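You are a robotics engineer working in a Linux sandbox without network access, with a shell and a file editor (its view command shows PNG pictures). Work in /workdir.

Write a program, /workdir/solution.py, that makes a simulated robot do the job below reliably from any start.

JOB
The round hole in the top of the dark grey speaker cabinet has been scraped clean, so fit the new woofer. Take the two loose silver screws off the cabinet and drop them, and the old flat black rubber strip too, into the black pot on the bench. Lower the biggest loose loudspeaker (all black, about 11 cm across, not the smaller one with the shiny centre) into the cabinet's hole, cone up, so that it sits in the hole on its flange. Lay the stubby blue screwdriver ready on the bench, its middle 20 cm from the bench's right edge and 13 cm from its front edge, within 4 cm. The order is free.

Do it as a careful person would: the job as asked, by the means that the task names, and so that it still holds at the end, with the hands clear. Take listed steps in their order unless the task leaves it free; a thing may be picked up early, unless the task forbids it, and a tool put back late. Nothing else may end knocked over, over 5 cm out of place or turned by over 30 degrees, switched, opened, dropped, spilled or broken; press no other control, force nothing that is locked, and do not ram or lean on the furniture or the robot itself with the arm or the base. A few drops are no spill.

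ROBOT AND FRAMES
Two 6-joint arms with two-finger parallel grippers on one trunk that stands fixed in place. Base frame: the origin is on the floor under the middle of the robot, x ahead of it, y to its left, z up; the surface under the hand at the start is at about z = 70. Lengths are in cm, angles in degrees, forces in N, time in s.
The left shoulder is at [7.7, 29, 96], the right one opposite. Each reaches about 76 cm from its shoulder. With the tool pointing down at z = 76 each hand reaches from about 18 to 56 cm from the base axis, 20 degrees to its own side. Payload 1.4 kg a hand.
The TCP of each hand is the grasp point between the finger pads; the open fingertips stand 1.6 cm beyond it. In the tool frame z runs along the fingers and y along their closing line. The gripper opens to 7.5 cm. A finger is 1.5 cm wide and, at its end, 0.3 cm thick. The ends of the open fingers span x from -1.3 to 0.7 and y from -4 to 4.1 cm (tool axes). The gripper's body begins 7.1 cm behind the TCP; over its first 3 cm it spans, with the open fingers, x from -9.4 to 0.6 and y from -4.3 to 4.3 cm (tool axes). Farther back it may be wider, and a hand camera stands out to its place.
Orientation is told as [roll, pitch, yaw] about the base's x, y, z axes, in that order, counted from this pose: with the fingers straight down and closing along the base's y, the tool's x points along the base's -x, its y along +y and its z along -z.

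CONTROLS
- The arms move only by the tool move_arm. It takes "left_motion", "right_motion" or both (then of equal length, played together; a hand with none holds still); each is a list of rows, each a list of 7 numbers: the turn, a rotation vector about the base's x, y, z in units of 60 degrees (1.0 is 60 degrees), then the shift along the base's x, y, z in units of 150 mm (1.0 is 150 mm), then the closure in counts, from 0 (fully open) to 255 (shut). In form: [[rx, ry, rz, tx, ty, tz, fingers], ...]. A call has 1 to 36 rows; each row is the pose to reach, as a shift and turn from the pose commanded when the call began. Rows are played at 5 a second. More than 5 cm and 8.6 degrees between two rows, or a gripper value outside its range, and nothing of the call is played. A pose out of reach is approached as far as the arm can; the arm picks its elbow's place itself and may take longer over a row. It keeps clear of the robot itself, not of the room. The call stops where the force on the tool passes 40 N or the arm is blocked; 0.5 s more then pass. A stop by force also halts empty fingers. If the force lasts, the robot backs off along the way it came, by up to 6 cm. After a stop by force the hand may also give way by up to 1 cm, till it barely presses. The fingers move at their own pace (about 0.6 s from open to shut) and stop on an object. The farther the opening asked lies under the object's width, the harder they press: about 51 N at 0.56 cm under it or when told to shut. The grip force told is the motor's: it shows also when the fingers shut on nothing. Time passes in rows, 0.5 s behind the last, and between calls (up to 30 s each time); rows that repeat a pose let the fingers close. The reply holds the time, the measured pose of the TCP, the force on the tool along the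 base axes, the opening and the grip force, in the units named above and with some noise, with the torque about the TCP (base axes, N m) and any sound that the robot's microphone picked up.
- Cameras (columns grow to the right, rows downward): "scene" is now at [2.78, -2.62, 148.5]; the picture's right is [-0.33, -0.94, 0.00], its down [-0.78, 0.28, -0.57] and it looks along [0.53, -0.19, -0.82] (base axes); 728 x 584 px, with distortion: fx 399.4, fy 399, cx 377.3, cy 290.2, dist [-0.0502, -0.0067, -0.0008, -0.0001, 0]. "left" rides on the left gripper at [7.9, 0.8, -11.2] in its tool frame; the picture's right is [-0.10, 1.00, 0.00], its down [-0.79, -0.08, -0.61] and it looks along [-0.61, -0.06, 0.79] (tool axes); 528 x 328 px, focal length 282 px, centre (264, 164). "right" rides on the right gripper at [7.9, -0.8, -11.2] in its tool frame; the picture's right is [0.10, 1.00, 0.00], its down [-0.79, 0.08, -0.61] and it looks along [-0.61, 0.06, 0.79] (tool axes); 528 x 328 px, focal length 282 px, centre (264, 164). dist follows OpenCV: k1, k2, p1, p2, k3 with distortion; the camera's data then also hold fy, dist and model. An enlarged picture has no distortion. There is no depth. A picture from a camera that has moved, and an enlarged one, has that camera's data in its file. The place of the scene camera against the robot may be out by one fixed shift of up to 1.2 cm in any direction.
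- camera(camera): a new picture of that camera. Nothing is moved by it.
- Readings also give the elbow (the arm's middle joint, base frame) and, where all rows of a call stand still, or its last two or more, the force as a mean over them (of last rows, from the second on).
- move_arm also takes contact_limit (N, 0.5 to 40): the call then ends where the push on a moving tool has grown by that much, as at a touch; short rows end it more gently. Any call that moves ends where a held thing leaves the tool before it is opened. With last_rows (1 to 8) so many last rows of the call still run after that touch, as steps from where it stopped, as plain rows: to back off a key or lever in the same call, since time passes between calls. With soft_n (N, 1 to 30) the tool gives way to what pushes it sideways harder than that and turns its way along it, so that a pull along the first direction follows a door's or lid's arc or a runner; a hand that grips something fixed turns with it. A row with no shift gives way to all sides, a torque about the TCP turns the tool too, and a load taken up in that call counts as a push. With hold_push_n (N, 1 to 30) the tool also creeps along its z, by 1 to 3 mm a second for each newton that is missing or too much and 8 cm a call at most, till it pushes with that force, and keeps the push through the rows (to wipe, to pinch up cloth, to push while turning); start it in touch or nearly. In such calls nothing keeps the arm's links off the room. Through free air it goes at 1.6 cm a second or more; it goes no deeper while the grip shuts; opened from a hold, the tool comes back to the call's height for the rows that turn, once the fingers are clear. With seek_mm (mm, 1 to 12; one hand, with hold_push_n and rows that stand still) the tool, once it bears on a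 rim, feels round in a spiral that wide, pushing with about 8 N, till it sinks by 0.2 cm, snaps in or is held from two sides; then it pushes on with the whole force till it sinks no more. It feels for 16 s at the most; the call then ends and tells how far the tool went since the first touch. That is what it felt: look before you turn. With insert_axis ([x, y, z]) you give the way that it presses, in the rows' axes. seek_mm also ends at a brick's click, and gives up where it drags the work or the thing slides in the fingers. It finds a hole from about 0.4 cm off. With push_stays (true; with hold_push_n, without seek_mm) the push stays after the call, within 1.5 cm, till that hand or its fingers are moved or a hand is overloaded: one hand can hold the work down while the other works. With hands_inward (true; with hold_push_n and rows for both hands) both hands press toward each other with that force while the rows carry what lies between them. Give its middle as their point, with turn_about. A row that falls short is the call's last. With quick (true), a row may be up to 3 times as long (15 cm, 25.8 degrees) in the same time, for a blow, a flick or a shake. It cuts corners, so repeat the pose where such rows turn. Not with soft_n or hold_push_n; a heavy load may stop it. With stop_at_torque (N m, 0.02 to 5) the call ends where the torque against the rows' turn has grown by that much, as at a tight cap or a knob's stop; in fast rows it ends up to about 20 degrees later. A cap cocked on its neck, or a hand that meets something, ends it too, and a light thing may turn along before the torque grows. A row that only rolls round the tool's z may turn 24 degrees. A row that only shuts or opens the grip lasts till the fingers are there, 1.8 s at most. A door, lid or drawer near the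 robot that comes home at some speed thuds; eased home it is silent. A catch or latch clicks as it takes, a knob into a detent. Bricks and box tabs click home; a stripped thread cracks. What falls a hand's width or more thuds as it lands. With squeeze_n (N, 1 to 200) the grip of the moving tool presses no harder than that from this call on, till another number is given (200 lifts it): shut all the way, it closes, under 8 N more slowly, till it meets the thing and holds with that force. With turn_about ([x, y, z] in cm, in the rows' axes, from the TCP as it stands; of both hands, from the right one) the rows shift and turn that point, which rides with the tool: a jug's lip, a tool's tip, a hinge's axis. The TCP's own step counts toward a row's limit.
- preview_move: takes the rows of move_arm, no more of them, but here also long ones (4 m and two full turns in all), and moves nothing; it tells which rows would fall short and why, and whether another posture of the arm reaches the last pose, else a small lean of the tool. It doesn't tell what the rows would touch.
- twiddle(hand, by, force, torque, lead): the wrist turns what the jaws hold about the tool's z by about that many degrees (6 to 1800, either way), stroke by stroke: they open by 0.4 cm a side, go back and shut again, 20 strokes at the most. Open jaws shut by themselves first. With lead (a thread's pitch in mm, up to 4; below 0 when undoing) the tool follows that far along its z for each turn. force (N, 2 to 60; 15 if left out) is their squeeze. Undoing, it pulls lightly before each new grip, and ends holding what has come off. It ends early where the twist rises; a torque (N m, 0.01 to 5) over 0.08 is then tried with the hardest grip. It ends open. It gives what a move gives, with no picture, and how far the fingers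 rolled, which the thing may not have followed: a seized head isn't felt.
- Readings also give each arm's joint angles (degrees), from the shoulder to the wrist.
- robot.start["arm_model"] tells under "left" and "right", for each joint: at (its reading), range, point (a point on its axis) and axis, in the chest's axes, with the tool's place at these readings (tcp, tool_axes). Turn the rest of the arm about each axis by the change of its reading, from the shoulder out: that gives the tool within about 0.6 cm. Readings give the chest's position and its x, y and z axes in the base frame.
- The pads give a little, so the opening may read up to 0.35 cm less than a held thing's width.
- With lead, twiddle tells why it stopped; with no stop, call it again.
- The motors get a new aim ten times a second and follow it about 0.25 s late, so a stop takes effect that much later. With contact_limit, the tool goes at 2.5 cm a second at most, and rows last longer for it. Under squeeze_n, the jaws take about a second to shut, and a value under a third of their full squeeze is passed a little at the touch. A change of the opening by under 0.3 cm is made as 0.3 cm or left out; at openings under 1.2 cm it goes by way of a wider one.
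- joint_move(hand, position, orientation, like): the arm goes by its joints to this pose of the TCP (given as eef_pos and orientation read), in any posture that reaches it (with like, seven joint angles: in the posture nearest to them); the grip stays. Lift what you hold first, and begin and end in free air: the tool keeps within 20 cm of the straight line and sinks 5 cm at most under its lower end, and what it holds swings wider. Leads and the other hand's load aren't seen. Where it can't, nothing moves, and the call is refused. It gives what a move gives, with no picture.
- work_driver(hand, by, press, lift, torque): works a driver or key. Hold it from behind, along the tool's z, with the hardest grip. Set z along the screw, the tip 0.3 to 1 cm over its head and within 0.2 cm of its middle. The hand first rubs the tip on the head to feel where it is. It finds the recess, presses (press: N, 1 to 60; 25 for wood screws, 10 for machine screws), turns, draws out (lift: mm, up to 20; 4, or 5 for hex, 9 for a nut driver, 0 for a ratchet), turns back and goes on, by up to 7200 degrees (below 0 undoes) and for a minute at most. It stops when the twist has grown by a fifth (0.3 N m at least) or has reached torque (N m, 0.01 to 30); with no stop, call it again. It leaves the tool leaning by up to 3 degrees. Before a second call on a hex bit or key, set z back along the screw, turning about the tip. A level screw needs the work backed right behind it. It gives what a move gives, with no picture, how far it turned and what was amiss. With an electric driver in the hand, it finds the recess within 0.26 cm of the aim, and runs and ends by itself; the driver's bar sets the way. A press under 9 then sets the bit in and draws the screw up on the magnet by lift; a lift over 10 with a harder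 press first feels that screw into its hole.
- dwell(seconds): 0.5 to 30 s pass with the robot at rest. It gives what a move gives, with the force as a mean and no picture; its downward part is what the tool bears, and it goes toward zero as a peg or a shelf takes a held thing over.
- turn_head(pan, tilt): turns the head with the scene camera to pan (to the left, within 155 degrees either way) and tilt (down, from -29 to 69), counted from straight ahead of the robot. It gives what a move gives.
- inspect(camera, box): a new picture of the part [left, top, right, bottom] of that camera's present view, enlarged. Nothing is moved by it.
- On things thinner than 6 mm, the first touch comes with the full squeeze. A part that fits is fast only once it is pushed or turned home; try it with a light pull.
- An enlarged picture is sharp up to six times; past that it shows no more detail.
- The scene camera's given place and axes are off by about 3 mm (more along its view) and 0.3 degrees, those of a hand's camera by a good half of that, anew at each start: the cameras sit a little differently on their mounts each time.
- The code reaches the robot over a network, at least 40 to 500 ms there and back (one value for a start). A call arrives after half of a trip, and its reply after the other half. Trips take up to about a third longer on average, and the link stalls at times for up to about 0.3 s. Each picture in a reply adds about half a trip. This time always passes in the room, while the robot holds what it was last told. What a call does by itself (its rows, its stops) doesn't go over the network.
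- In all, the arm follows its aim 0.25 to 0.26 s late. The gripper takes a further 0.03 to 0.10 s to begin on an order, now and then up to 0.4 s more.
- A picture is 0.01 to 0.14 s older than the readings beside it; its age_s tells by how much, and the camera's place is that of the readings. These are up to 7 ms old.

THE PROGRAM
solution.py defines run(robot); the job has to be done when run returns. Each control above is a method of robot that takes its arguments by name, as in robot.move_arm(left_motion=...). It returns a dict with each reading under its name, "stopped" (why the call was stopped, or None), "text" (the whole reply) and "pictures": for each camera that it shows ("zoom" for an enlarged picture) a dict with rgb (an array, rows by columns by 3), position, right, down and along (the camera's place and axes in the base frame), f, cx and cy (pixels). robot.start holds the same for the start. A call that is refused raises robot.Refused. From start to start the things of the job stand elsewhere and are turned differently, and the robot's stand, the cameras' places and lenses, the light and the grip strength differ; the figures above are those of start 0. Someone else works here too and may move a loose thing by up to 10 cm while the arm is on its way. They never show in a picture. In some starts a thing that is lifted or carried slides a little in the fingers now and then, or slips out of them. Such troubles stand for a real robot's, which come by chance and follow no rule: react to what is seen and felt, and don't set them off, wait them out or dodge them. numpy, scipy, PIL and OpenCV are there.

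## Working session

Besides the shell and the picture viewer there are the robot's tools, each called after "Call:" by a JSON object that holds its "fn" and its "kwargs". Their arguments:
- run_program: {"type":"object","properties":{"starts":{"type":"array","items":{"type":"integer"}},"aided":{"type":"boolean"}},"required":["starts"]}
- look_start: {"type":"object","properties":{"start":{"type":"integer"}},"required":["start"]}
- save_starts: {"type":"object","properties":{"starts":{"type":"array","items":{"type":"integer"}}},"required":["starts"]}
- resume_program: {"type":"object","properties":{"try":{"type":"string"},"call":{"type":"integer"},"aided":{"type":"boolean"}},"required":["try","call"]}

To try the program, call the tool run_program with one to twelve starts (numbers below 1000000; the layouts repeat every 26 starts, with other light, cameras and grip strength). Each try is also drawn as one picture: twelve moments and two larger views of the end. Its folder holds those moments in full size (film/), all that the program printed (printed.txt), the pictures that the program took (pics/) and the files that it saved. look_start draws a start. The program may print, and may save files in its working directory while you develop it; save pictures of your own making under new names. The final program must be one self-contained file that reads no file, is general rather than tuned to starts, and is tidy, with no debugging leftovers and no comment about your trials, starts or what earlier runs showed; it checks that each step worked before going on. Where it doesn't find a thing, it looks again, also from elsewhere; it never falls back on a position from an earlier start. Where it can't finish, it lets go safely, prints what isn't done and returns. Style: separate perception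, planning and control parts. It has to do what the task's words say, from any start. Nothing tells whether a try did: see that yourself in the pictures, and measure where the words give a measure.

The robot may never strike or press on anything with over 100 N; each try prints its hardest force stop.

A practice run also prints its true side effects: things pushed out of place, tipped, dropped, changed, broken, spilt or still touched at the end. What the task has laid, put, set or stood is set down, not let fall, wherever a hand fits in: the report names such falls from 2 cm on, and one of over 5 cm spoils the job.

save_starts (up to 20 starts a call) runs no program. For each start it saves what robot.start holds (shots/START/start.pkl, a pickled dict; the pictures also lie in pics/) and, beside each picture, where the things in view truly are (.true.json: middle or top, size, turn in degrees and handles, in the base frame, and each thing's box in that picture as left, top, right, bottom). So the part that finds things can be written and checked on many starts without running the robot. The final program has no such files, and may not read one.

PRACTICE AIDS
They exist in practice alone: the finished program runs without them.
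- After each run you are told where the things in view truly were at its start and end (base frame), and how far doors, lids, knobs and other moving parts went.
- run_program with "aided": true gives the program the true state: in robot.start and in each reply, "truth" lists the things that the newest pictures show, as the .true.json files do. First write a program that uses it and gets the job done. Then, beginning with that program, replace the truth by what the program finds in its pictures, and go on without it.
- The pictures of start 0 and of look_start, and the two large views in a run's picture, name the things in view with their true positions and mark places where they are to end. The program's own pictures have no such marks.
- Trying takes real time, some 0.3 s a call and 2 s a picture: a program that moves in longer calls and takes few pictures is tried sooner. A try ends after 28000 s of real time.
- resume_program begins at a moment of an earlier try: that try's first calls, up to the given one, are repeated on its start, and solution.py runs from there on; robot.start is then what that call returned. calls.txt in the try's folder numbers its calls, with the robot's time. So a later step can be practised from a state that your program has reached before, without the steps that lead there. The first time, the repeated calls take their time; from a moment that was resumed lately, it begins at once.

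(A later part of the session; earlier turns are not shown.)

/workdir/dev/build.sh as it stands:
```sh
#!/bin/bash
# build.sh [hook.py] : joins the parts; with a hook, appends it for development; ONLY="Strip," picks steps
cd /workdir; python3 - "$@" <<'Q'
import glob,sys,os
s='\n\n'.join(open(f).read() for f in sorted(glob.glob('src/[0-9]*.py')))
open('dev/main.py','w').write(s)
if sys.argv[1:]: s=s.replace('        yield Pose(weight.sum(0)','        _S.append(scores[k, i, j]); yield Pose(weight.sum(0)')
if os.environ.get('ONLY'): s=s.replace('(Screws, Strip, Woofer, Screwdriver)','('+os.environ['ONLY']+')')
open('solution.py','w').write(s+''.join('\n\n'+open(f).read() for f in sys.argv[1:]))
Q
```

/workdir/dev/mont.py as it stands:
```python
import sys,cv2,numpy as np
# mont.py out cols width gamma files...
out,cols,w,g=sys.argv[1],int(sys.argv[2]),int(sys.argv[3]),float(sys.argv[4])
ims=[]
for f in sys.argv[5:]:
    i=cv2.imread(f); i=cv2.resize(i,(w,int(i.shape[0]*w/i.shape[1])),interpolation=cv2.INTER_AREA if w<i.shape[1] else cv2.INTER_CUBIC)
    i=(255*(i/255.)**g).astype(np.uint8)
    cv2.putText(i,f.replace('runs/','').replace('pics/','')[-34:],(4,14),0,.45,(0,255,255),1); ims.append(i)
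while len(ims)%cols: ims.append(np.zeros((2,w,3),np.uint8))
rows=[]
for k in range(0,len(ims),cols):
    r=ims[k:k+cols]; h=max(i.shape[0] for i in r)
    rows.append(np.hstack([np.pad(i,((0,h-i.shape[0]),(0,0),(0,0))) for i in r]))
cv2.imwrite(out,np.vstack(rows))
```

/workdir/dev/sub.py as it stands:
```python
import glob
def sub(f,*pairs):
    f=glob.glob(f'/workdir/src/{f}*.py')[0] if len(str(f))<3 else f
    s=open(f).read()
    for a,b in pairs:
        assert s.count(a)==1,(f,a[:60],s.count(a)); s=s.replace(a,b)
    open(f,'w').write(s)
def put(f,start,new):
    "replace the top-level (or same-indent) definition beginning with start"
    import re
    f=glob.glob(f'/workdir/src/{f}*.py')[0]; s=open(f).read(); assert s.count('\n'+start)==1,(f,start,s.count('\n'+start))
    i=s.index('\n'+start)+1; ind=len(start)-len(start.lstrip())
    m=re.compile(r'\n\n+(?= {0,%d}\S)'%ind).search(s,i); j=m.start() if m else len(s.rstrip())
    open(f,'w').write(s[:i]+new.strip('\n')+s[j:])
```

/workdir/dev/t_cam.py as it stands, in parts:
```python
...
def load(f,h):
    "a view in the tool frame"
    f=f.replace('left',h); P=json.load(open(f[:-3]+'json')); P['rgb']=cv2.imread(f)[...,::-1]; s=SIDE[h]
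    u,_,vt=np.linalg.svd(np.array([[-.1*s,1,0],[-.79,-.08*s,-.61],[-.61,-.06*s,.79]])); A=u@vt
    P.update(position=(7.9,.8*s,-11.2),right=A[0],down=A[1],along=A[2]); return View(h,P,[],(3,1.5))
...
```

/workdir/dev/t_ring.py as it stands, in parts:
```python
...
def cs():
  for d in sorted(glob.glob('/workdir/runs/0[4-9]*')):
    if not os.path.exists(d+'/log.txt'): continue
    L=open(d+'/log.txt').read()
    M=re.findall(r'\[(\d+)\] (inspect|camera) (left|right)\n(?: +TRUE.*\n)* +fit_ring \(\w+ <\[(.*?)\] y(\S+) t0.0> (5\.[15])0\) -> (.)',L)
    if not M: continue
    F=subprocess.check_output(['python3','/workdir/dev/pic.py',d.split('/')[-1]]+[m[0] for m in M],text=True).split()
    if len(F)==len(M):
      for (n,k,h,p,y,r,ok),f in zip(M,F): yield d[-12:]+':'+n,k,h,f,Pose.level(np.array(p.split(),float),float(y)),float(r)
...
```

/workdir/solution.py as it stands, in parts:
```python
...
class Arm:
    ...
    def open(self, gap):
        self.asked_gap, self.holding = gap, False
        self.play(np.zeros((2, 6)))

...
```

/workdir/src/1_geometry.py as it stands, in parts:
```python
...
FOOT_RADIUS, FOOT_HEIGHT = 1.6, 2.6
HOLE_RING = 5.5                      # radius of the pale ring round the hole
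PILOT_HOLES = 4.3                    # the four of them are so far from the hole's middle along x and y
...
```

```bash
cd /workdir; python3 - <<'Q'
import sys; sys.path.insert(0,'dev')
from sub import *
sub('1',('HOLE_RING = 5.5  ','HOLE_RING = 5.54 '))
Q
sed -i 's/(5\\.\[15\])0/(5\\.[15]\\d)/' dev/t_ring.py; bash dev/build.sh; sed -n 110,230p src/1_geometry.py; awk 'length>120{print FILENAME": "FNR}' src/*.py; python3 - <<'Q'
import ast,re
s=open('/workdir/solution.py').read(); t=ast.parse(s); names=set()
for n in ast.walk(t):
    if isinstance(n,(ast.FunctionDef,ast.ClassDef)): names.add(n.name)
    if isinstance(n,ast.Name) and isinstance(n.ctx,ast.Store): names.add(n.id)
    if isinstance(n,ast.Attribute) and isinstance(n.ctx,ast.Store): names.add(n.attr)
    if isinstance(n,ast.alias): names.add(n.asname or n.name)
    if isinstance(n,ast.arg): names.add(n.arg)
print([n for n in names if len(re.findall(r'\b'+n+r'\b',s))<2], len(s.splitlines()))
Q
```

```text
    def inverse(self):
        return Pose(-self.p @ self.R, self.R.T)

    def shifted(self, shift):
        return Pose(self.p + shift, self.R)

    def moved(self, step):
        """This pose after a step: a rotation vector in degrees, then a shift."""
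        return Pose(self.p + step[3:], Rotation.from_rotvec(step[:3], degrees=True).as_matrix() @ self.R)

    def step_to(self, other):
        return np.r_[Rotation.from_matrix(other.R @ self.R.T).as_rotvec(degrees=True), other.p - self.p]


def tool_axes(azimuth, lean, roll=0.0):
    """Axes of a tool that leans from straight down toward azimuth, then rolls about its fingers."""
    return turn("z", azimuth) @ turn("y", 180 - lean) @ turn("z", roll)


@dataclass(frozen=True, eq=False)
class Block:
    """An upright box whose top is centred on frame, widened all round by radius."""
    frame: Pose
    half_size: tuple = (0.0, 0.0)
    radius: float = 0.0
    depth: float = 200.0

    def distance(self, points):
        local = self.frame.local(points)
        beyond = abs(local[..., :2]) - self.half_size
        aside = length(beyond.clip(0)) + beyond.max(-1).clip(max=0) - self.radius
        above = np.maximum(local[..., 2], -self.depth - local[..., 2])
        return np.hypot(aside.clip(0), above.clip(0)) + np.maximum(aside, above).clip(max=0)


# --------------------------------------------------------------------------
# The robot's shape and kinematics. A solid is a pair (points, radius): their
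# hull, thickened by the radius. A posture is the six joint angles: swing,
# shoulder, elbow, wrist pitch, wrist yaw, roll.
# --------------------------------------------------------------------------

SIDE = {"left": 1, "right": -1}
EYE = np.array([3.0, 0.0, 148.0])
PLATE = Block(Pose.level((4.8, 0.0, 86.2)), (12.0, 43.0), depth=5.4)     # the arms stand on it
PLATE_POINTS = PLATE.frame.apply(list(product((-12, 0, 12), np.linspace(-43, 43, 23), (0, -PLATE.depth))))
# The straighter the elbow, the worse the arm follows its orders; so it stays well short of its true limit.
JOINT_LIMITS = np.array([(-148, 148), (-88, 118), (30, 175), (-88, 88), (-88, 88), (-118, 118)], float)
STEADY_ELBOW = 60
SHOULDER_OFFSET, UPPER_ARM, FOREARM, FOREARM_CRANK, WRIST_LINK = 2.0, 26.4, 25.22, 13.76, 7.4
WRIST = np.array([-4.4, 0.0, -16.63])      # these three in the tool frame
CAMERA = np.array([7.9, 0.0, -11.2])
FINGERTIP = np.array([0.0, 0.0, 1.6])
# The outline of an open finger, as the hand's camera sees it.
FINGER_OUTLINE = np.array([(-3.75, 3.75, -3), (-2.57, 3.75, -1.2), (-1.43, 3.75, 0.8), (0.6, 3.75, 1.64),
                           (0.6, 4.07, 1.64), (0.6, 4.5, -1), (0.6, 5.51, -3.4), (0.6, 6.14, -5), (0.6, 6.11, -6.2)])
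GRIPPER_BODY = np.array(list(product(np.linspace(-9.4, 0.6, 5), (-4.5, 0, 4.5), (-7.1, -10.0))))


def shoulder(hand):
    return np.array([6.0, 30.0 * SIDE[hand], 96.0])


def posture(hand, pose):
    """The posture for a tool pose; out of reach, the elbow comes out beyond its limit."""
    wrist = pose.apply(WRIST) - shoulder(hand)
    swing = bearing(wrist)
    pitch, yaw, roll = Rotation.from_matrix(turn("z", -swing) @ pose.R @ turn("y", -90)).as_euler("YZX")
    out = length(wrist[:2]) - SHOULDER_OFFSET - WRIST_LINK * np.cos(pitch)
    up = wrist[2] + WRIST_LINK * np.sin(pitch)
    bend = np.arccos(np.clip((out ** 2 + up ** 2 - UPPER_ARM ** 2 - FOREARM ** 2) / (2 * UPPER_ARM * FOREARM), -1, 1))
    lift = np.arctan2(out, up) - np.arctan2(FOREARM * np.sin(bend), UPPER_ARM + FOREARM * np.cos(bend))
    return (np.degrees([0, lift, bend, pitch - lift - bend, yaw, roll])
            + (swing, 0, FOREARM_CRANK, 90 - FOREARM_CRANK, 0, 0))


def joint_margin(angles):
    return min((angles - JOINT_LIMITS[:, 0]).min(), (JOINT_LIMITS[:, 1] - angles).min())


def skeleton(hand, angles):
    """The places of the joints in a posture, and the tool's pose."""
    swing, lift, elbow, pitch, yaw, roll = angles
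    slopes = np.radians([90, lift, lift + elbow - FOREARM_CRANK, lift + elbow + pitch])[:, None]
    links = np.c_[[SHOULDER_OFFSET, UPPER_ARM, FOREARM, WRIST_LINK]]
    joints = shoulder(hand) + np.cumsum(links * (np.sin(slopes) * heading(swing) + np.cos(slopes) * UP), 0)
    axes = (turn("z", swing) @ turn("YZX", (lift + elbow + pitch - 90, yaw, roll)) @ turn("y", 90))
    return joints, Pose(joints[-1] - axes @ WRIST, axes)


def bent(hand, pose, rotation):
    """The tool's pose once the wrist has given way by the rotation."""
    pivot = skeleton(hand, posture(hand, pose))[0][2]
    return Pose(pivot, rotation) @ pose.shifted(-pivot)


@lru_cache
def finger_points(gap, side):
    """Points on the edges of one wedge-shaped finger, in the tool frame."""
    points = []
    for z in (1.6, 0.8, 0.0, -0.8, -2.0, -3.4, -4.8, -6.2):
        thickness = np.interp(-z, (-1.6, 0.8, 6.2), (0.3, 0.7, 2.6))
        for x, y in product(np.linspace(0.6, z - 2.0, 3), (0, thickness)):
            points.append((x, side * (gap / 2 + y), z))
    return np.array(points)


def finger_solids(tool, gap):
    return [(tool.apply(finger_points(gap, side)), 0.1) for side in (-1, 1)]


def arm_solids(joints, tool):
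    """The gripper's body, the camera, the gripper's motor, the wrist, the wrist's motor and the forearm."""
    outward = np.cross(unit(joints[3] - joints[2]), heading(bearing(joints[3] - joints[0]) + 90))
    return [(tool.apply(GRIPPER_BODY), 0.2),
            (tool.apply([CAMERA, CAMERA - (4, 0, 1)]), 2.2),
            (tool.apply([WRIST + (0, 0, 4.5)]), 3.2),
            (np.linspace(joints[2], joints[3], 3), 4.3),
            (joints[3] + np.outer((4, 7.5), outward), 3.9),
            (np.linspace(joints[1], joints[2], 6), 4.0)]
['__matmul__'] 1799
```

Call:
{"fn": "run_program", "kwargs": {"starts": [400,401,402,403,404,405,406,407,408,409,410,411]}}

```text
start 400: the program ran to its end; ended at 343 s after 159 calls; force stops 0; side effects: none; picture: runs/059_start400/film.png
truly, at the start (base frame, cm): black rubber strip middle [41.8, 10.2, 70.1], turned -11.0 degrees; new four-inch woofer middle [43.6, -3.3, 72.4], turned 57.0 degrees; round woofer hole top [68.8, -8.7, 82.3], turned -54.0 degrees; stubby screwdriver middle [47.8, -19.7, 71.6], turned 109.0 degrees; low black pot middle [50.4, 23.3, 74.3], turned 105.0 degrees; iron socket switch middle [27.2, -10.0, 61.1], turned to -12.0 degrees (shut -12.0, open 12.0); right bench drawer middle [42.5, 18.0, 59.7], slid to 0.0 (shut 0.0, open 28.0); pink repair ticket middle [59.0, -3.8, 70.1], its own corners [[60.1, -0.2, 70.0], [55.3, -3.8, 70.0], [57.9, -7.4, 70.0], [62.7, -3.9, 70.0]], 100% lying open
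truly, at the end (base frame, cm): black rubber strip middle [50.6, 23.9, 70.5], turned 25.0 degrees; new four-inch woofer middle [68.3, -8.6, 84.8], turned 64.0 degrees; stubby screwdriver middle [39.7, -6.3, 71.6], turned 96.0 degrees; repair bench top top [61.5, 34.8, 70.0], turned -90.0 degrees
truly, parts that move: iron socket switch turns from -12 (shut) to 12 (open) degrees: -12 at the start, -12 to -12 on the way, -12 at the end; right bench drawer slides from 0 (shut) to 280 (open) mm: 0 at the start, 0 to 0 on the way, 0 at the end; radio volume knob turns from 0 (shut) to 270 (open) degrees: 0 at the start, 0 to 0 on the way, 0 at the end; radio tuning knob turns from 0 (shut) to 270 (open) degrees: 0 at the start, 0 to 0 on the way, 0 at the end; radio tone knob turns from 0 (shut) to 270 (open) degrees: 0 at the start, 0 to 0 on the way, 0 at the end

start 401: the program ran to its end; ended at 373 s after 172 calls; force stops 0; side effects: none; picture: runs/059_start401/film.png
truly, at the start (base frame, cm): black rubber strip middle [38.3, 21.2, 70.1], turned -88.0 degrees; new four-inch woofer middle [34.0, -12.2, 72.4], turned 89.0 degrees; round woofer hole top [68.8, -3.7, 82.3], turned -54.0 degrees; stubby screwdriver middle [47.2, -12.6, 71.6], turned 28.0 degrees; repair bench top top [61.5, 39.8, 70.0], turned -90.0 degrees; low black pot middle [47.2, 23.3, 74.3], turned 35.0 degrees; iron socket switch middle [27.2, -5.0, 61.1], turned to -12.0 degrees (shut -12.0, open 12.0); pink repair ticket middle [59.0, 1.2, 70.1], its own corners [[60.1, 4.8, 70.0], [55.3, 1.2, 70.0], [57.9, -2.4, 70.0], [62.7, 1.1, 70.0]], 100% lying open; right bench drawer middle [42.5, 23.0, 59.7], slid to 0.0 (shut 0.0, open 28.0)
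truly, at the end (base frame, cm): black rubber strip middle [47.6, 23.6, 70.5], turned 0.0 degrees; old screw middle [49.9, 21.9, 70.6], turned 156.0 degrees; new four-inch woofer middle [68.8, -3.4, 84.8], turned 79.0 degrees; stubby screwdriver middle [40.3, -3.0, 71.6], turned 20.0 degrees; repair bench top top [61.5, 39.8, 70.0], turned -90.0 degrees
truly, parts that move: iron socket switch turns from -12 (shut) to 12 (open) degrees: -12 at the start, -12 to -12 on the way, -12 at the end; right bench drawer slides from 0 (shut) to 280 (open) mm: 0 at the start, 0 to 0 on the way, 0 at the end; radio volume knob turns from 0 (shut) to 270 (open) degrees: 0 at the start, 0 to 0 on the way, 0 at the end; radio tuning knob turns from 0 (shut) to 270 (open) degrees: 0 at the start, 0 to 0 on the way, 0 at the end; radio tone knob turns from 0 (shut) to 270 (open) degrees: 0 at the start, 0 to 0 on the way, 0 at the end
woofer: the fingers shut to 0.0 cm

start 402: the program ran to its end; ended at 328 s after 156 calls; force stops 0; side effects: none; picture: runs/059_start402/film.png
truly, at the start (base frame, cm): black rubber strip middle [33.9, 19.9, 70.1], turned 128.0 degrees; new four-inch woofer middle [45.3, 0.0, 72.4], turned 92.0 degrees; round woofer hole top [68.8, -8.7, 82.3], turned -54.0 degrees; stubby screwdriver middle [46.7, -21.1, 71.6], turned -169.0 degrees; repair bench top top [61.5, 34.8, 70.0], turned -90.0 degrees; low black pot middle [51.0, 19.1, 74.3], turned 17.0 degrees; iron socket switch middle [27.2, -10.0, 61.1], turned to -12.0 degrees (shut -12.0, open 12.0); right bench drawer middle [42.5, 18.0, 59.7], slid to 0.0 (shut 0.0, open 28.0); pink repair ticket middle [59.0, -3.8, 70.1], its own corners [[60.1, -0.2,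 70.0], [55.3, -3.8, 70.0], [57.9, -7.4, 70.0], [62.7, -3.9, 70.0]], 100% lying open
truly, at the end (base frame, cm): black rubber strip middle [51.2, 19.0, 70.7], turned 156.0 degrees; new four-inch woofer middle [68.5, -8.8, 84.8], turned 94.0 degrees; stubby screwdriver middle [39.2, -8.3, 71.6], turned -164.0 degrees; repair bench top top [61.5, 34.8, 70.0], turned -90.0 degrees
truly, parts that move: iron socket switch turns from -12 (shut) to 12 (open) degrees: -12 at the start, -12 to -12 on the way, -12 at the end; right bench drawer slides from 0 (shut) to 280 (open) mm: 0 at the start, 0 to 0 on the way, 0 at the end; radio volume knob turns from 0 (shut) to 270 (open) degrees: 0 at the start, 0 to 0 on the way, 0 at the end; radio tuning knob turns from 0 (shut) to 270 (open) degrees: 0 at the start, 0 to 0 on the way, 0 at the end; radio tone knob turns from 0 (shut) to 270 (open) degrees: 0 at the start, 0 to 0 on the way, 0 at the end; work lamp switch turns from -12 (shut) to 12 (open) degrees: 12 at the start, 12 to 12 on the way, 12 at the end

start 403: the program ran to its end; ended at 399 s after 153 calls; force stops 0; side effects: none; picture: runs/059_start403/film.png
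truly, at the start (base frame, cm): black rubber strip middle [38.0, 2.1, 70.1], turned 58.0 degrees; black pot top [43.7, 13.0, 70.4], turned -11.0 degrees; new four-inch woofer middle [32.2, -17.1, 72.4], turned -124.0 degrees; round woofer hole top [68.8, -8.7, 82.3], turned -54.0 degrees; stubby screwdriver middle [46.5, -17.8, 71.6], turned -143.0 degrees; repair bench top top [61.5, 34.8, 70.0], turned -90.0 degrees; low black pot middle [43.7, 13.0, 74.3], turned -11.0 degrees; iron socket switch middle [27.2, -10.0, 61.1], turned to -12.0 degrees (shut -12.0, open 12.0)
truly, at the end (base frame, cm): black rubber strip middle [43.9, 12.3, 70.7], turned 169.0 degrees; black pot top [43.7, 13.0, 70.4], turned -11.0 degrees; new four-inch woofer middle [68.6, -8.4, 84.8], turned -104.0 degrees; stubby screwdriver middle [39.7, -8.2, 71.6], turned -140.0 degrees; repair bench top top [61.5, 34.8, 70.0], turned -90.0 degrees
truly, parts that move: iron socket switch turns from -12 (shut) to 12 (open) degrees: -12 at the start, -12 to -12 on the way, -12 at the end; right bench drawer slides from 0 (shut) to 280 (open) mm: 0 at the start, 0 to 0 on the way, 0 at the end; radio volume knob turns from 0 (shut) to 270 (open) degrees: 0 at the start, 0 to 0 on the way, 0 at the end; radio tuning knob turns from 0 (shut) to 270 (open) degrees: 0 at the start, 0 to 0 on the way, 0 at the end; radio tone knob turns from 0 (shut) to 270 (open) degrees: 0 at the start, 0 to 0 on the way, 0 at the end

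start 404: the program ran to its end; ended at 425 s after 197 calls; force stops 0; side effects: none; picture: runs/059_start404/film.png
truly, at the start (base frame, cm): black rubber strip middle [35.2, 8.6, 70.1], turned 80.0 degrees; new four-inch woofer middle [26.8, -14.6, 72.4], turned -9.0 degrees; stubby screwdriver middle [43.2, -20.1, 71.6], turned -72.0 degrees; repair bench top top [56.5, 34.8, 70.0], turned -90.0 degrees; low black pot middle [46.7, 23.4, 74.3], turned 87.0 degrees; iron socket switch middle [22.2, -10.0, 61.1], turned to -12.0 degrees (shut -12.0, open 12.0); pink repair ticket middle [54.0, -3.8, 70.1], its own corners [[55.1, -0.2, 70.0], [50.3, -3.7, 70.0], [52.9, -7.4, 70.0], [57.7, -3.9, 70.0]], 100% lying open; right bench drawer middle [37.5, 18.0, 59.7], slid to 0.0 (shut 0.0, open 28.0)
truly, at the end (base frame, cm): black rubber strip middle [47.2, 23.3, 71.1], turned 175.0 degrees; new four-inch woofer middle [63.3, -8.6, 84.8], turned 56.0 degrees; stubby screwdriver middle [35.9, -8.3, 71.6], turned -66.0 degrees; repair bench top top [56.5, 34.8, 70.0], turned -90.0 degrees
truly, parts that move: iron socket switch turns from -12 (shut) to 12 (open) degrees: -12 at the start, -12 to -12 on the way, -12 at the end; right bench drawer slides from 0 (shut) to 280 (open) mm: 0 at the start, 0 to 0 on the way, 0 at the end; radio volume knob turns from 0 (shut) to 270 (open) degrees: 0 at the start, 0 to 0 on the way, 0 at the end; radio tuning knob turns from 0 (shut) to 270 (open) degrees: 0 at the start, 0 to 0 on the way, 0 at the end; radio tone knob turns from 0 (shut) to 270 (open) degrees: 0 at the start, 0 to 0 on the way, 0 at the end
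woofer: the fingers shut to 0.0 cm

start 405: the program ran to its end; ended at 327 s after 150 calls; force stops 0; side effects: none; picture: runs/059_start405/film.png
truly, at the start (base frame, cm): black rubber strip middle [39.9, 12.9, 70.1], turned 117.0 degrees; new four-inch woofer middle [45.0, -0.3, 72.4], turned 18.0 degrees; stubby screwdriver middle [45.9, -13.9, 71.6], turned -87.0 degrees; repair bench top top [61.5, 39.8, 70.0], turned -90.0 degrees; low black pot middle [54.0, 23.1, 74.3], turned -150.0 degrees; iron socket switch middle [27.2, -5.0, 61.1], turned to -12.0 degrees (shut -12.0, open 12.0); right bench drawer middle [42.5, 23.0, 59.7], slid to 0.0 (shut 0.0, open 28.0)
truly, at the end (base frame, cm): black rubber strip middle [54.5, 22.8, 71.1], turned 178.0 degrees; new four-inch woofer middle [68.8, -3.2, 84.8], turned -3.0 degrees; stubby screwdriver middle [40.5, -2.8, 71.6], turned -85.0 degrees; repair bench top top [61.5, 39.8, 70.0], turned -90.0 degrees
truly, parts that move: iron socket switch turns from -12 (shut) to 12 (open) degrees: -12 at the start, -12 to -12 on the way, -12 at the end; right bench drawer slides from 0 (shut) to 280 (open) mm: 0 at the start, 0 to 0 on the way, 0 at the end; radio volume knob turns from 0 (shut) to 270 (open) degrees: 0 at the start, 0 to 0 on the way, 0 at the end; radio tuning knob turns from 0 (shut) to 270 (open) degrees: 0 at the start, 0 to 0 on the way, 0 at the end; radio tone knob turns from 0 (shut) to 270 (open) degrees: 0 at the start, 0 to 0 on the way, 0 at the end

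start 406: the program ran to its end; ended at 358 s after 173 calls; force stops 0; side effects: none; picture: runs/059_start406/film.png
truly, at the start (base frame, cm): black rubber strip middle [31.3, 19.2, 70.1], turned -64.0 degrees; black pot top [44.4, 13.8, 70.4], turned -77.0 degrees; new four-inch woofer middle [35.0, -7.1, 72.4], turned -165.0 degrees; round woofer hole top [58.8, -8.7, 82.3], turned -54.0 degrees; stubby screwdriver middle [36.3, -18.2, 71.6], turned -178.0 degrees; repair bench top top [51.5, 34.8, 70.0], turned -90.0 degrees; low black pot middle [44.4, 13.8, 74.3], turned -77.0 degrees; pink repair ticket middle [49.0, -3.8, 70.1], its own corners [[50.1, -0.2, 70.0], [45.3, -3.8, 70.0], [47.9, -7.4, 70.0], [52.7, -3.9, 70.0]], 100% lying open; subwoofer cabinet middle [60.7, -7.3, 80.8], turned -54.0 degrees; terminal tag middle [56.4, 21.8, 75.1], turned -40.0 degrees; amplifier board middle [55.6, 29.7, 76.6], turned -90.0 degrees; three-inch woofer middle [59.9, 24.4, 76.7], turned -78.0 degrees
truly, at the end (base frame, cm): black rubber strip middle [44.5, 13.2, 70.5], turned -28.0 degrees; black pot top [44.4, 13.8, 70.4], turned -77.0 degrees; new four-inch woofer middle [58.5, -9.1, 84.8], turned 170.0 degrees; stubby screwdriver middle [28.4, -8.1, 71.6], turned -136.0 degrees; repair bench top top [51.5, 34.8, 70.0], turned -90.0 degrees
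truly, parts that move: radio volume knob turns from 0 (shut) to 270 (open) degrees: 0 at the start, 0 to 0 on the way, 0 at the end; radio tuning knob turns from 0 (shut) to 270 (open) degrees: 0 at the start, 0 to 0 on the way, 0 at the end; radio tone knob turns from 0 (shut) to 270 (open) degrees: 0 at the start, 0 to 0 on the way, 0 at the end

start 407: the program ran to its end; ended at 322 s after 148 calls; force stops 0; side effects: none; picture: runs/059_start407/film.png
truly, at the start (base frame, cm): black rubber strip middle [38.3, 22.8, 70.1], turned -24.0 degrees; black pot top [45.9, 11.5, 70.4], turned 87.0 degrees; new four-inch woofer middle [32.4, 8.4, 72.4], turned -173.0 degrees; round woofer hole top [68.8, -3.7, 82.3], turned -54.0 degrees; stubby screwdriver middle [46.0, -12.2, 71.6], turned 76.0 degrees; repair bench top top [61.5, 39.8, 70.0], turned -90.0 degrees; low black pot middle [45.9, 11.5, 74.3], turned 87.0 degrees; iron socket switch middle [27.2, -5.0, 61.1], turned to -12.0 degrees (shut -12.0, open 12.0); right bench drawer middle [42.5, 23.0, 59.7], slid to 0.0 (shut 0.0, open 28.0); pink repair ticket middle [59.0, 1.2, 70.1], its own corners [[60.1, 4.8, 70.0], [55.3, 1.2, 70.0], [57.9, -2.4, 70.0], [62.7, 1.1, 70.0]], 100% lying open
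truly, at the end (base frame, cm): black rubber strip middle [45.3, 10.9, 70.8], turned -52.0 degrees; black pot top [45.9, 11.5, 70.4], turned 87.0 degrees; old screw middle [49.8, 11.5, 70.6], turned 25.0 degrees; new four-inch woofer middle [68.4, -3.8, 84.8], turned -130.0 degrees; stubby screwdriver middle [40.2, -2.8, 71.6], turned 117.0 degrees; repair bench top top [61.5, 39.8, 70.0], turned -90.0 degrees
truly, parts that move: iron socket switch turns from -12 (shut) to 12 (open) degrees: -12 at the start, -12 to -12 on the way, -12 at the end; right bench drawer slides from 0 (shut) to 280 (open) mm: 0 at the start, 0 to 0 on the way, 0 at the end; radio volume knob turns from 0 (shut) to 270 (open) degrees: 0 at the start, 0 to 0 on the way, 0 at the end; lighter key slides from 0 (shut) to 4 (open) mm: -0 at the start, -0 to -0 on the way, -0 at the end; radio tuning knob turns from 0 (shut) to 270 (open) degrees: 0 at the start, 0 to 0 on the way, 0 at the end; radio tone knob turns from 0 (shut) to 270 (open) degrees: 0 at the start, 0 to 0 on the way, 0 at the end

start 408: the program ran to its end; ended at 468 s after 186 calls; force stops 0; side effects: stubby screwdriver was let fall 4 cm into its place; picture: runs/059_start408/film.png
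truly, at the start (base frame, cm): black rubber strip middle [39.0, 20.6, 70.1], turned -139.0 degrees; new four-inch woofer middle [46.7, 2.2, 72.4], turned 74.0 degrees; round woofer hole top [68.8, -3.7, 82.3], turned -54.0 degrees; stubby screwdriver middle [44.5, -13.7, 71.6], turned 107.0 degrees; repair bench top top [61.5, 39.8, 70.0], turned -90.0 degrees; iron socket switch middle [27.2, -5.0, 61.1], turned to -12.0 degrees (shut -12.0, open 12.0)
truly, at the end (base frame, cm): black rubber strip middle [55.3, 24.6, 71.0], turned -3.0 degrees; old screw middle [56.2, 24.3, 70.7], turned -81.0 degrees; old screw middle [58.7, 23.6, 71.1], turned -114.0 degrees; new four-inch woofer middle [68.7, -3.3, 84.8], turned 74.0 degrees; stubby screwdriver middle [39.4, -2.2, 71.6], turned 112.0 degrees; repair bench top top [61.5, 39.8, 70.0], turned -90.0 degrees
truly, parts that move: iron socket switch turns from -12 (shut) to 12 (open) degrees: -12 at the start, -12 to -12 on the way, -12 at the end; radio volume knob turns from 0 (shut) to 270 (open) degrees: 0 at the start, 0 to 0 on the way, 0 at the end; radio tuning knob turns from 0 (shut) to 270 (open) degrees: 0 at the start, 0 to 0 on the way, 0 at the end; right bench drawer slides from 0 (shut) to 280 (open) mm: 0 at the start, 0 to 0 on the way, 0 at the end; radio tone knob turns from 0 (shut) to 270 (open) degrees: 0 at the start, 0 to 0 on the way, 0 at the end; left bench drawer slides from 0 (shut) to 280 (open) mm: 0 at the start, 0 to 0 on the way, 0 at the end
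screwdriver: it slipped out of the fingers

start 409: the program ran to its end; ended at 653 s after 244 calls; force stops 0; side effects: none; picture: runs/059_start409/film.png
truly, at the start (base frame, cm): black rubber strip middle [37.5, 22.0, 70.1], turned 170.0 degrees; new four-inch woofer middle [34.9, 3.4, 72.4], turned 104.0 degrees; round woofer hole top [68.8, -3.7, 82.3], turned -54.0 degrees; stubby screwdriver middle [44.1, -11.8, 71.6], turned 157.0 degrees; repair bench top top [61.5, 39.8, 70.0], turned -90.0 degrees; low black pot middle [50.6, 25.3, 74.3], turned -59.0 degrees; iron socket switch middle [27.2, -5.0, 61.1], turned to -12.0 degrees (shut -12.0, open 12.0); pink repair ticket middle [59.0, 1.2, 70.1], its own corners [[60.1, 4.8, 70.0], [55.3, 1.2, 70.0], [57.9, -2.4, 70.0], [62.7, 1.1, 70.0]], 100% lying open; right bench drawer middle [42.5, 23.0, 59.7], slid to 0.0 (shut 0.0, open 28.0)
truly, at the end (base frame, cm): black rubber strip middle [48.9, 25.4, 73.8], turned 177.0 degrees; new four-inch woofer middle [68.6, -4.1, 84.8], turned 143.0 degrees; stubby screwdriver middle [38.9, -1.3, 71.6], turned 140.0 degrees; repair bench top top [61.5, 39.8, 70.0], turned -90.0 degrees
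truly, parts that move: iron socket switch turns from -12 (shut) to 12 (open) degrees: -12 at the start, -12 to -12 on the way, -12 at the end; right bench drawer slides from 0 (shut) to 280 (open) mm: 0 at the start, 0 to 0 on the way, 0 at the end; radio volume knob turns from 0 (shut) to 270 (open) degrees: 0 at the start, 0 to 0 on the way, 0 at the end; radio tuning knob turns from 0 (shut) to 270 (open) degrees: 0 at the start, 0 to 0 on the way, 0 at the end; radio tone knob turns from 0 (shut) to 270 (open) degrees: 0 at the start, 0 to 0 on the way, 0 at the end; lighter key slides from 0 (shut) to 4 (open) mm: -0 at the start, -0 to -0 on the way, -0 at the end; iron heat dial turns from 0 (shut) to 240 (open) degrees: 140 at the start, 140 to 140 on the way, 140 at the end
woofer: it slipped out of the fingers
woofer: it does not go down into the hole
woofer: the left arm was stopped: stopped in row 7 (left hand): the arm was blocked; the commanded pose is now the measured one
woofer: the left arm was stopped: stopped in row 36 (left hand): the arm was blocked; the commanded pose is now the measured one
woofer: it does not go down into the hole
woofer: the left arm was stopped: stopped in row 5 (left hand): the arm was blocked; the commanded pose is now the measured one

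start 410: the program ran to its end; ended at 482 s after 183 calls; force stops 0; side effects: none; picture: runs/059_start410/film.png
truly, at the start (base frame, cm): black rubber strip middle [33.3, 3.0, 70.1], turned -105.0 degrees; new four-inch woofer middle [43.1, -0.6, 72.4], turned -94.0 degrees; round woofer hole top [63.8, -3.7, 82.3], turned -54.0 degrees; stubby screwdriver middle [44.4, -13.1, 71.6], turned 21.0 degrees; repair bench top top [56.5, 39.8, 70.0], turned -90.0 degrees; low black pot middle [48.9, 20.5, 74.3], turned -6.0 degrees; iron socket switch middle [22.2, -5.0, 61.1], turned to -12.0 degrees (shut -12.0, open 12.0); pink repair ticket middle [54.0, 1.2, 70.1], its own corners [[55.1, 4.8, 70.0], [50.3, 1.2, 70.0], [52.9, -2.4, 70.0], [57.7, 1.1, 70.0]], 100% lying open; subwoofer cabinet middle [65.7, -2.3, 80.8], turned -54.0 degrees
truly, at the end (base frame, cm): black rubber strip middle [49.4, 20.5, 70.9], turned -9.0 degrees; new four-inch woofer middle [63.6, -3.3, 84.8], turned -106.0 degrees; stubby screwdriver middle [33.4, -1.7, 71.6], turned 64.0 degrees; repair bench top top [56.5, 39.8, 70.0], turned -90.0 degrees
truly, parts that move: iron socket switch turns from -12 (shut) to 12 (open) degrees: -12 at the start, -12 to -12 on the way, -12 at the end; right bench drawer slides from 0 (shut) to 280 (open) mm: 0 at the start, 0 to 0 on the way, 0 at the end; radio volume knob turns from 0 (shut) to 270 (open) degrees: 0 at the start, 0 to 0 on the way, 0 at the end; radio tuning knob turns from 0 (shut) to 270 (open) degrees: 0 at the start, 0 to 0 on the way, 0 at the end; radio tone knob turns from 0 (shut) to 270 (open) degrees: 0 at the start, 0 to 0 on the way, 0 at the end

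start 411: the program ran to its end; ended at 396 s after 173 calls; force stops 0; side effects: none; picture: runs/059_start411/film.png
truly, at the start (base frame, cm): black rubber strip middle [34.7, 22.8, 70.1], turned 72.0 degrees; new four-inch woofer middle [41.1, 0.4, 72.4], turned -103.0 degrees; stubby screwdriver middle [39.8, -14.8, 71.6], turned -99.0 degrees; low black pot middle [48.7, 29.8, 74.3], turned 72.0 degrees; iron socket switch middle [22.2, -5.0, 61.1], turned to -12.0 degrees (shut -12.0, open 12.0); pink repair ticket middle [54.0, 1.2, 70.1], its own corners [[55.1, 4.8, 70.0], [50.3, 1.2, 70.0], [52.9, -2.4, 70.0], [57.7, 1.1, 70.0]], 100% lying open; right bench drawer middle [37.5, 23.0, 59.7], slid to 0.0 (shut 0.0, open 28.0); terminal tag middle [61.4, 26.8, 75.1], turned -40.0 degrees; amplifier board middle [60.6, 34.7, 76.6], turned -90.0 degrees; subwoofer cabinet middle [65.7, -2.3, 80.8], turned -54.0 degrees
truly, at the end (base frame, cm): black rubber strip middle [49.2, 29.0, 70.5], turned -169.0 degrees; old screw middle [50.4, 32.3, 70.8], turned 73.0 degrees; new four-inch woofer middle [63.7, -3.3, 84.8], turned -107.0 degrees; stubby screwdriver middle [35.4, -3.3, 71.6], turned -99.0 degrees; repair bench top top [56.5, 39.8, 70.0], turned -90.0 degrees
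truly, parts that move: iron socket switch turns from -12 (shut) to 12 (open) degrees: -12 at the start, -12 to -12 on the way, -12 at the end; right bench drawer slides from 0 (shut) to 280 (open) mm: 0 at the start, 0 to 0 on the way, 0 at the end; radio volume knob turns from 0 (shut) to 270 (open) degrees: 0 at the start, 0 to 0 on the way, 0 at the end; radio tuning knob turns from 0 (shut) to 270 (open) degrees: 0 at the start, 0 to 0 on the way, 0 at the end; radio tone knob turns from 0 (shut) to 270 (open) degrees: 0 at the start, 0 to 0 on the way, 0 at the end; left bench drawer slides from 0 (shut) to 280 (open) mm: 0 at the start, 0 to 0 on the way, 0 at the end; radio mode slider slides from 0 (shut) to 12 (open) mm: 0 at the start, 0 to 0 on the way, 0 at the end
```

```bash
cd /workdir; sed -n '100,103p' runs/059_start409/calls.txt | cut -c1-260; grep -n "blocked\|left the" runs/059_start409/calls.txt | cut -c1-100; ls runs/059_start409/pics | grep zoom.png | tail -32 | tr '\n' ' '; cat dev/pic.py
```

```text
100 167.8 s inspect
101 181.5 s move_arm
102 188.1 s move_arm
103 188.2 s inspect
117_zoom.png 119_zoom.png 120_zoom.png 121_zoom.png 122_zoom.png 126_zoom.png 140_zoom.png 142_zoom.png 143_zoom.png 144_zoom.png 145_zoom.png 149_zoom.png 161_zoom.png 180_zoom.png 182_zoom.png 183_zoom.png 184_zoom.png 185_zoom.png 189_zoom.png 202_zoom.png 223_zoom.png 225_zoom.png 226_zoom.png 227_zoom.png 228_zoom.png 231_zoom.png 241_zoom.png 257_zoom.png 259_zoom.png 260_zoom.png 285_zoom.png 286_zoom.png import sys,glob,re,os
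# pic.py run call... -> picture files of these calls
d='/workdir/runs/'+sys.argv[1]
calls=[int(n) for n in re.findall(r'^   \[(\d+)\] (?:camera|inspect)',open(d+'/log.txt').read(),re.M)]
pics=sorted((f for f in glob.glob(d+'/pics/*.png') if not os.path.basename(f).startswith('000')),key=lambda f:int(os.path.basename(f).split('_')[0]))
pics=pics[-len(calls):]
print(*[pics[calls.index(int(c))] for c in sys.argv[2:]])
```

View /workdir/runs/059_start409/film.png

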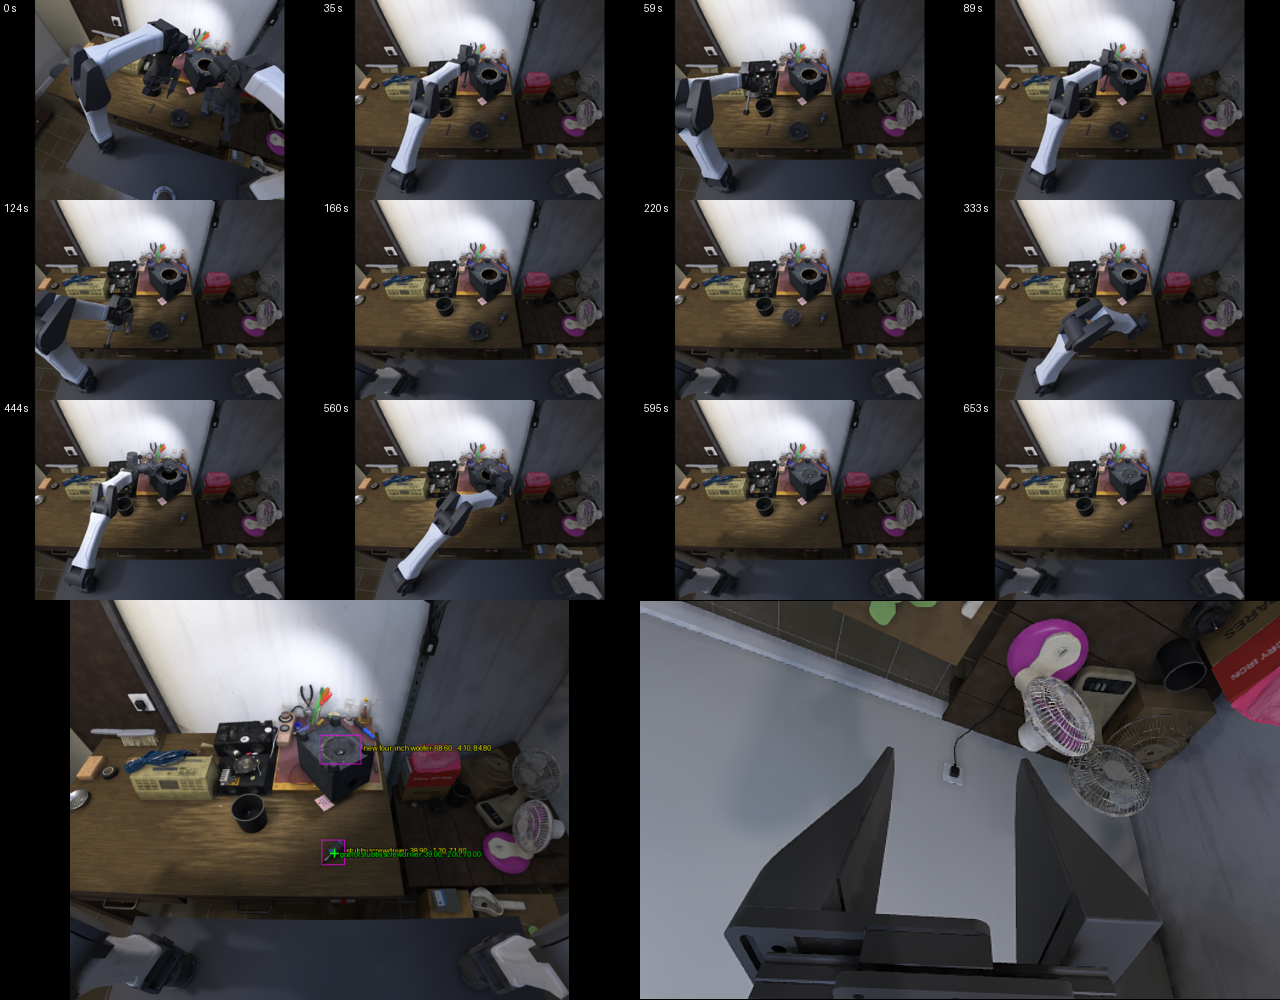

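```bash
cd /workdir; cp solution.py dev/final_v1.py; grep "camera" runs/059_start409/calls.txt | tail -9 | tr '\n' ';'; ONLY="Woofer," bash dev/build.sh dev/hook.py; P=runs/059_start409/pics; python3 dev/mont.py /tmp/h.png 3 400 0.7 $P/161_zoom.png $P/202_zoom.png $P/241_zoom.png
```

```text
85 149.5 s camera;91 163.7 s camera;96 165.8 s camera;115 220.4 s camera;149 356.3 s camera;186 503.9 s camera;217 595.3 s camera;222 606.9 s camera;242 651.2 s camera;
```

View /tmp/h.png

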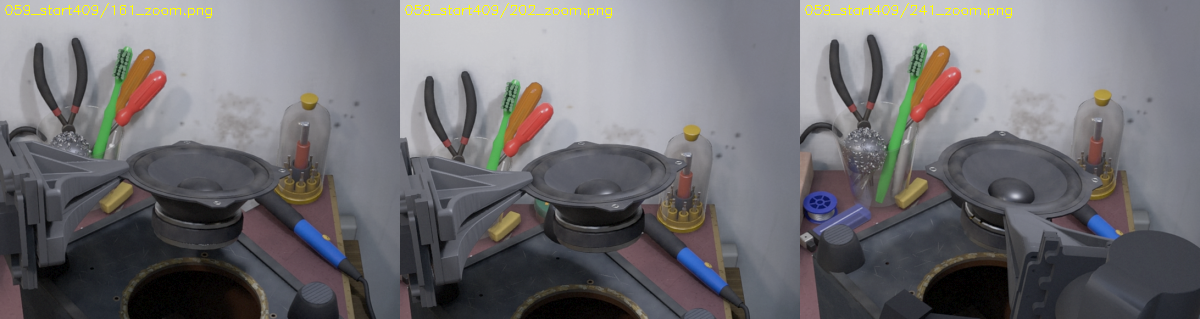

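Call:
{"fn": "resume_program", "kwargs": {"try": "059_start409", "call": 115, "aided": true}}

```text
start 409: the program ran to its end; ended at 732 s after 141 calls; force stops 0; side effects: none; picture: runs/060_start409/film.png
truly, at the start (base frame, cm): black rubber strip middle [37.5, 22.0, 70.1], turned 170.0 degrees; new four-inch woofer middle [34.9, 3.4, 72.4], turned 104.0 degrees; round woofer hole top [68.8, -3.7, 82.3], turned -54.0 degrees; stubby screwdriver middle [44.1, -11.8, 71.6], turned 157.0 degrees; repair bench top top [61.5, 39.8, 70.0], turned -90.0 degrees; low black pot middle [50.6, 25.3, 74.3], turned -59.0 degrees; iron socket switch middle [27.2, -5.0, 61.1], turned to -12.0 degrees (shut -12.0, open 12.0); pink repair ticket middle [59.0, 1.2, 70.1], its own corners [[60.1, 4.8, 70.0], [55.3, 1.2, 70.0], [57.9, -2.4, 70.0], [62.7, 1.1, 70.0]], 100% lying open; right bench drawer middle [42.5, 23.0, 59.7], slid to 0.0 (shut 0.0, open 28.0)
truly, at the end (base frame, cm): new four-inch woofer middle [68.7, -3.5, 84.8], turned -87.0 degrees; stubby screwdriver middle [44.1, -11.8, 71.6], turned 157.0 degrees; repair bench top top [61.5, 39.8, 70.0], turned -90.0 degrees
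truly, parts that move: iron socket switch turns from -12 (shut) to 12 (open) degrees: -12 at the start, -12 to -12 on the way, -12 at the end; right bench drawer slides from 0 (shut) to 280 (open) mm: 0 at the start, 0 to 0 on the way, 0 at the end; radio volume knob turns from 0 (shut) to 270 (open) degrees: 0 at the start, 0 to 0 on the way, 0 at the end; radio tuning knob turns from 0 (shut) to 270 (open) degrees: 0 at the start, 0 to 0 on the way, 0 at the end; radio tone knob turns from 0 (shut) to 270 (open) degrees: 0 at the start, 0 to 0 on the way, 0 at the end; lighter key slides from 0 (shut) to 4 (open) mm: -0 at the start, -0 to -0 on the way, -0 at the end; iron heat dial turns from 0 (shut) to 240 (open) degrees: 140 at the start, 140 to 140 on the way, 140 at the end
woofer: the left arm was stopped: stopped in row 3 (left hand): the arm was blocked; the commanded pose is now the measured one
woofer: the left arm was stopped: stopped in row 10 (left hand): the arm was blocked; the commanded pose is now the measured one
woofer: the left arm was stopped: stopped in row 36 (left hand): the arm was blocked; the commanded pose is now the measured one
woofer: it does not go down into the hole
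woofer: the left arm was stopped: stopped in row 10 (left hand): the arm was blocked; the commanded pose is now the measured one
woofer: it does not go down into the hole
woofer: the left arm was stopped: stopped in row 36 (left hand): the arm was blocked; the commanded pose is now the measured one
woofer: the left arm was stopped: stopped in row 10 (left hand): the arm was blocked; the commanded pose is now the measured one
```

```bash
cd /workdir; ls runs | tail -2; grep -c "development hook" solution.py; grep -n "for step in (" solution.py
```

```text
059_start411
060_start409
1
312:    for step in (0.08, 0.015):
1793:    steps = [step(worker) for step in (Woofer,)]
```

```bash
cd /workdir; grep "plan reach" runs/060_start409/log.txt | cut -c1-120;  sed 's/stopped in row\(...\).*measured one/BLOCKED\1/' runs/060_start409/log.txt | awk '/## Worker.Woofer.put/{c++} c>=1' | grep -v "!!\|fit_woofer\|inspect" | sed 's/  */ /g; s/\[ /[/g' | cut -c1-170 | head -26; python3 - <<'Q'
import pickle,glob
s=pickle.load(open(sorted(glob.glob('/workdir/shots/*/start.pkl'))[0],'rb'))
for j in s['arm_model']['left']['joints'] if 'joints' in s['arm_model']['left'] else []: print(j['range'],end=' ')
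Q
```

```text
   plan reach it (7.92 (left <[-6.37  0.06  0.12] y110 t110.0> 20 90 [0. 0. 1.]))
   plan reach it (7.02 (left <[-6.31  0.3   0.12] y90 t110.0> 0 90 [0. 0. 1.]))
   plan reach it (7.49 (left <[-6.25  0.41  0.12] y80 t110.0> -10 90 [0. 0. 1.]))
   plan reach it (10.52 (left <[0.08 6.39 0.06] y150 t105.0> -30 -90 [0. 0. 1.]))
## Worker.Woofer.put
 plan seat it from this grasp (4.27 <[69.24 3.42 87.99] y15 t92.0>)
 plan show it to the camera (1.85 <[69.24 3.42 102.99] y15 t92.0>)
 [19] l 36r [5.61 -18.65 10.46] -> [42.09 -10.97 94.77] az-55/42 F [2.7, -4.4, -5.9] gap 0.19 
 [20] l 36r [26.73 16.09 4.16] -> [70.4 3.58 99.06] az-75/88 F [-6.0, -0.4, -3.5] gap 0.19 
 TRUE new four-inch woofer [71.0, -3.6, 94.3] 53.0 17
 fit_held_woofer (scene <[69.74 -3.09 98.48] y83 t17.3> 6) -> <[68.46 -2.79 99.25] y91 t22.9>
 [22] l 16r [1. -1.57 -2.98] -> [71.51 2.59 96.01] az-76/88 F [-18.5, 4.5, -2.5] gap 0.19 
 [23] l 3r [-0.09 -0.11 0.71] -> [71.56 2.44 94.51] az-75/87 F [-0.4, 0.2, -0.8] gap 0.19 BLOCKED 3 q [12.5, 71.6, 0.0, 49.6, -23.7, 27.5, -93.5]
 [24] l 10r [0.03 -0.01 7.23] -> [71.72 2.81 95.25] az-74/82 F [2.8, -0.2, -0.3] gap 0.19 BLOCKED 10 q [12.4, 69.3, 0.0, 45.6, -8.4, 29.0, -93.4]
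## Worker.Step.let_go
## Worker.Woofer.set_down
 plan set it down (10.44 <[44. 10. 74.8] y13 t0.0>)
 [25] l 36r [-30.09 3.7 23.04] -> [41.1 6.36 114.62] az-30/53 F [2.8, -1.7, -3.6] gap 0.18 
 [26] l 36r [-4.1 2.45 -34.22] -> [36.59 8.9 82.44] az34/63 F [0.6, 1.6, -4.7] gap 0.18 
 [27] l 12r [1.26 -0.36 -4.08] -> [37.8 8.48 78.17] az33/70 F [-1.0, 2.4, -2.3] gap 0.18 
## Worker.Woofer.release
 [28] l 12r [0.04 -0.06 -3.3 ] -> [38.42 8.26 77.15] az32/74 F [-2.0, 2.3, 1.6] gap 0.18 
 [29] l 2r [0. 0. 0.] -> [38.46 8.21 77.18] az32/75 F [-1.3, 2.7, 1.2] gap 1.29 
 [30] l 24r [-3.57 -2.33 -0. ] -> [35.18 6.07 77.6 ] az32/76 F [1.1, 4.5, 1.6] gap 1.28 
 [31] l 9r [-0.75 -0.77 6.42] -> [34.29 5.58 83.3 ] az32/77 F [1.7, 1.5, -2.4] gap 1.28 
## Worker.Woofer.done
 [32] l 34r [-19.48 46.29 20.66] -> [15.06 51.82 104.82] az70/22 F [2.0, 2.2, 2.3] gap 1.28 
 TRUE new four-inch woofer [45.2, 10.8, 72.4] 165.0 0
 hole_filling (scene <[68.72 -3.29 86.62] y36 t0.0>) -> 0.00
 [34] camera scene
```

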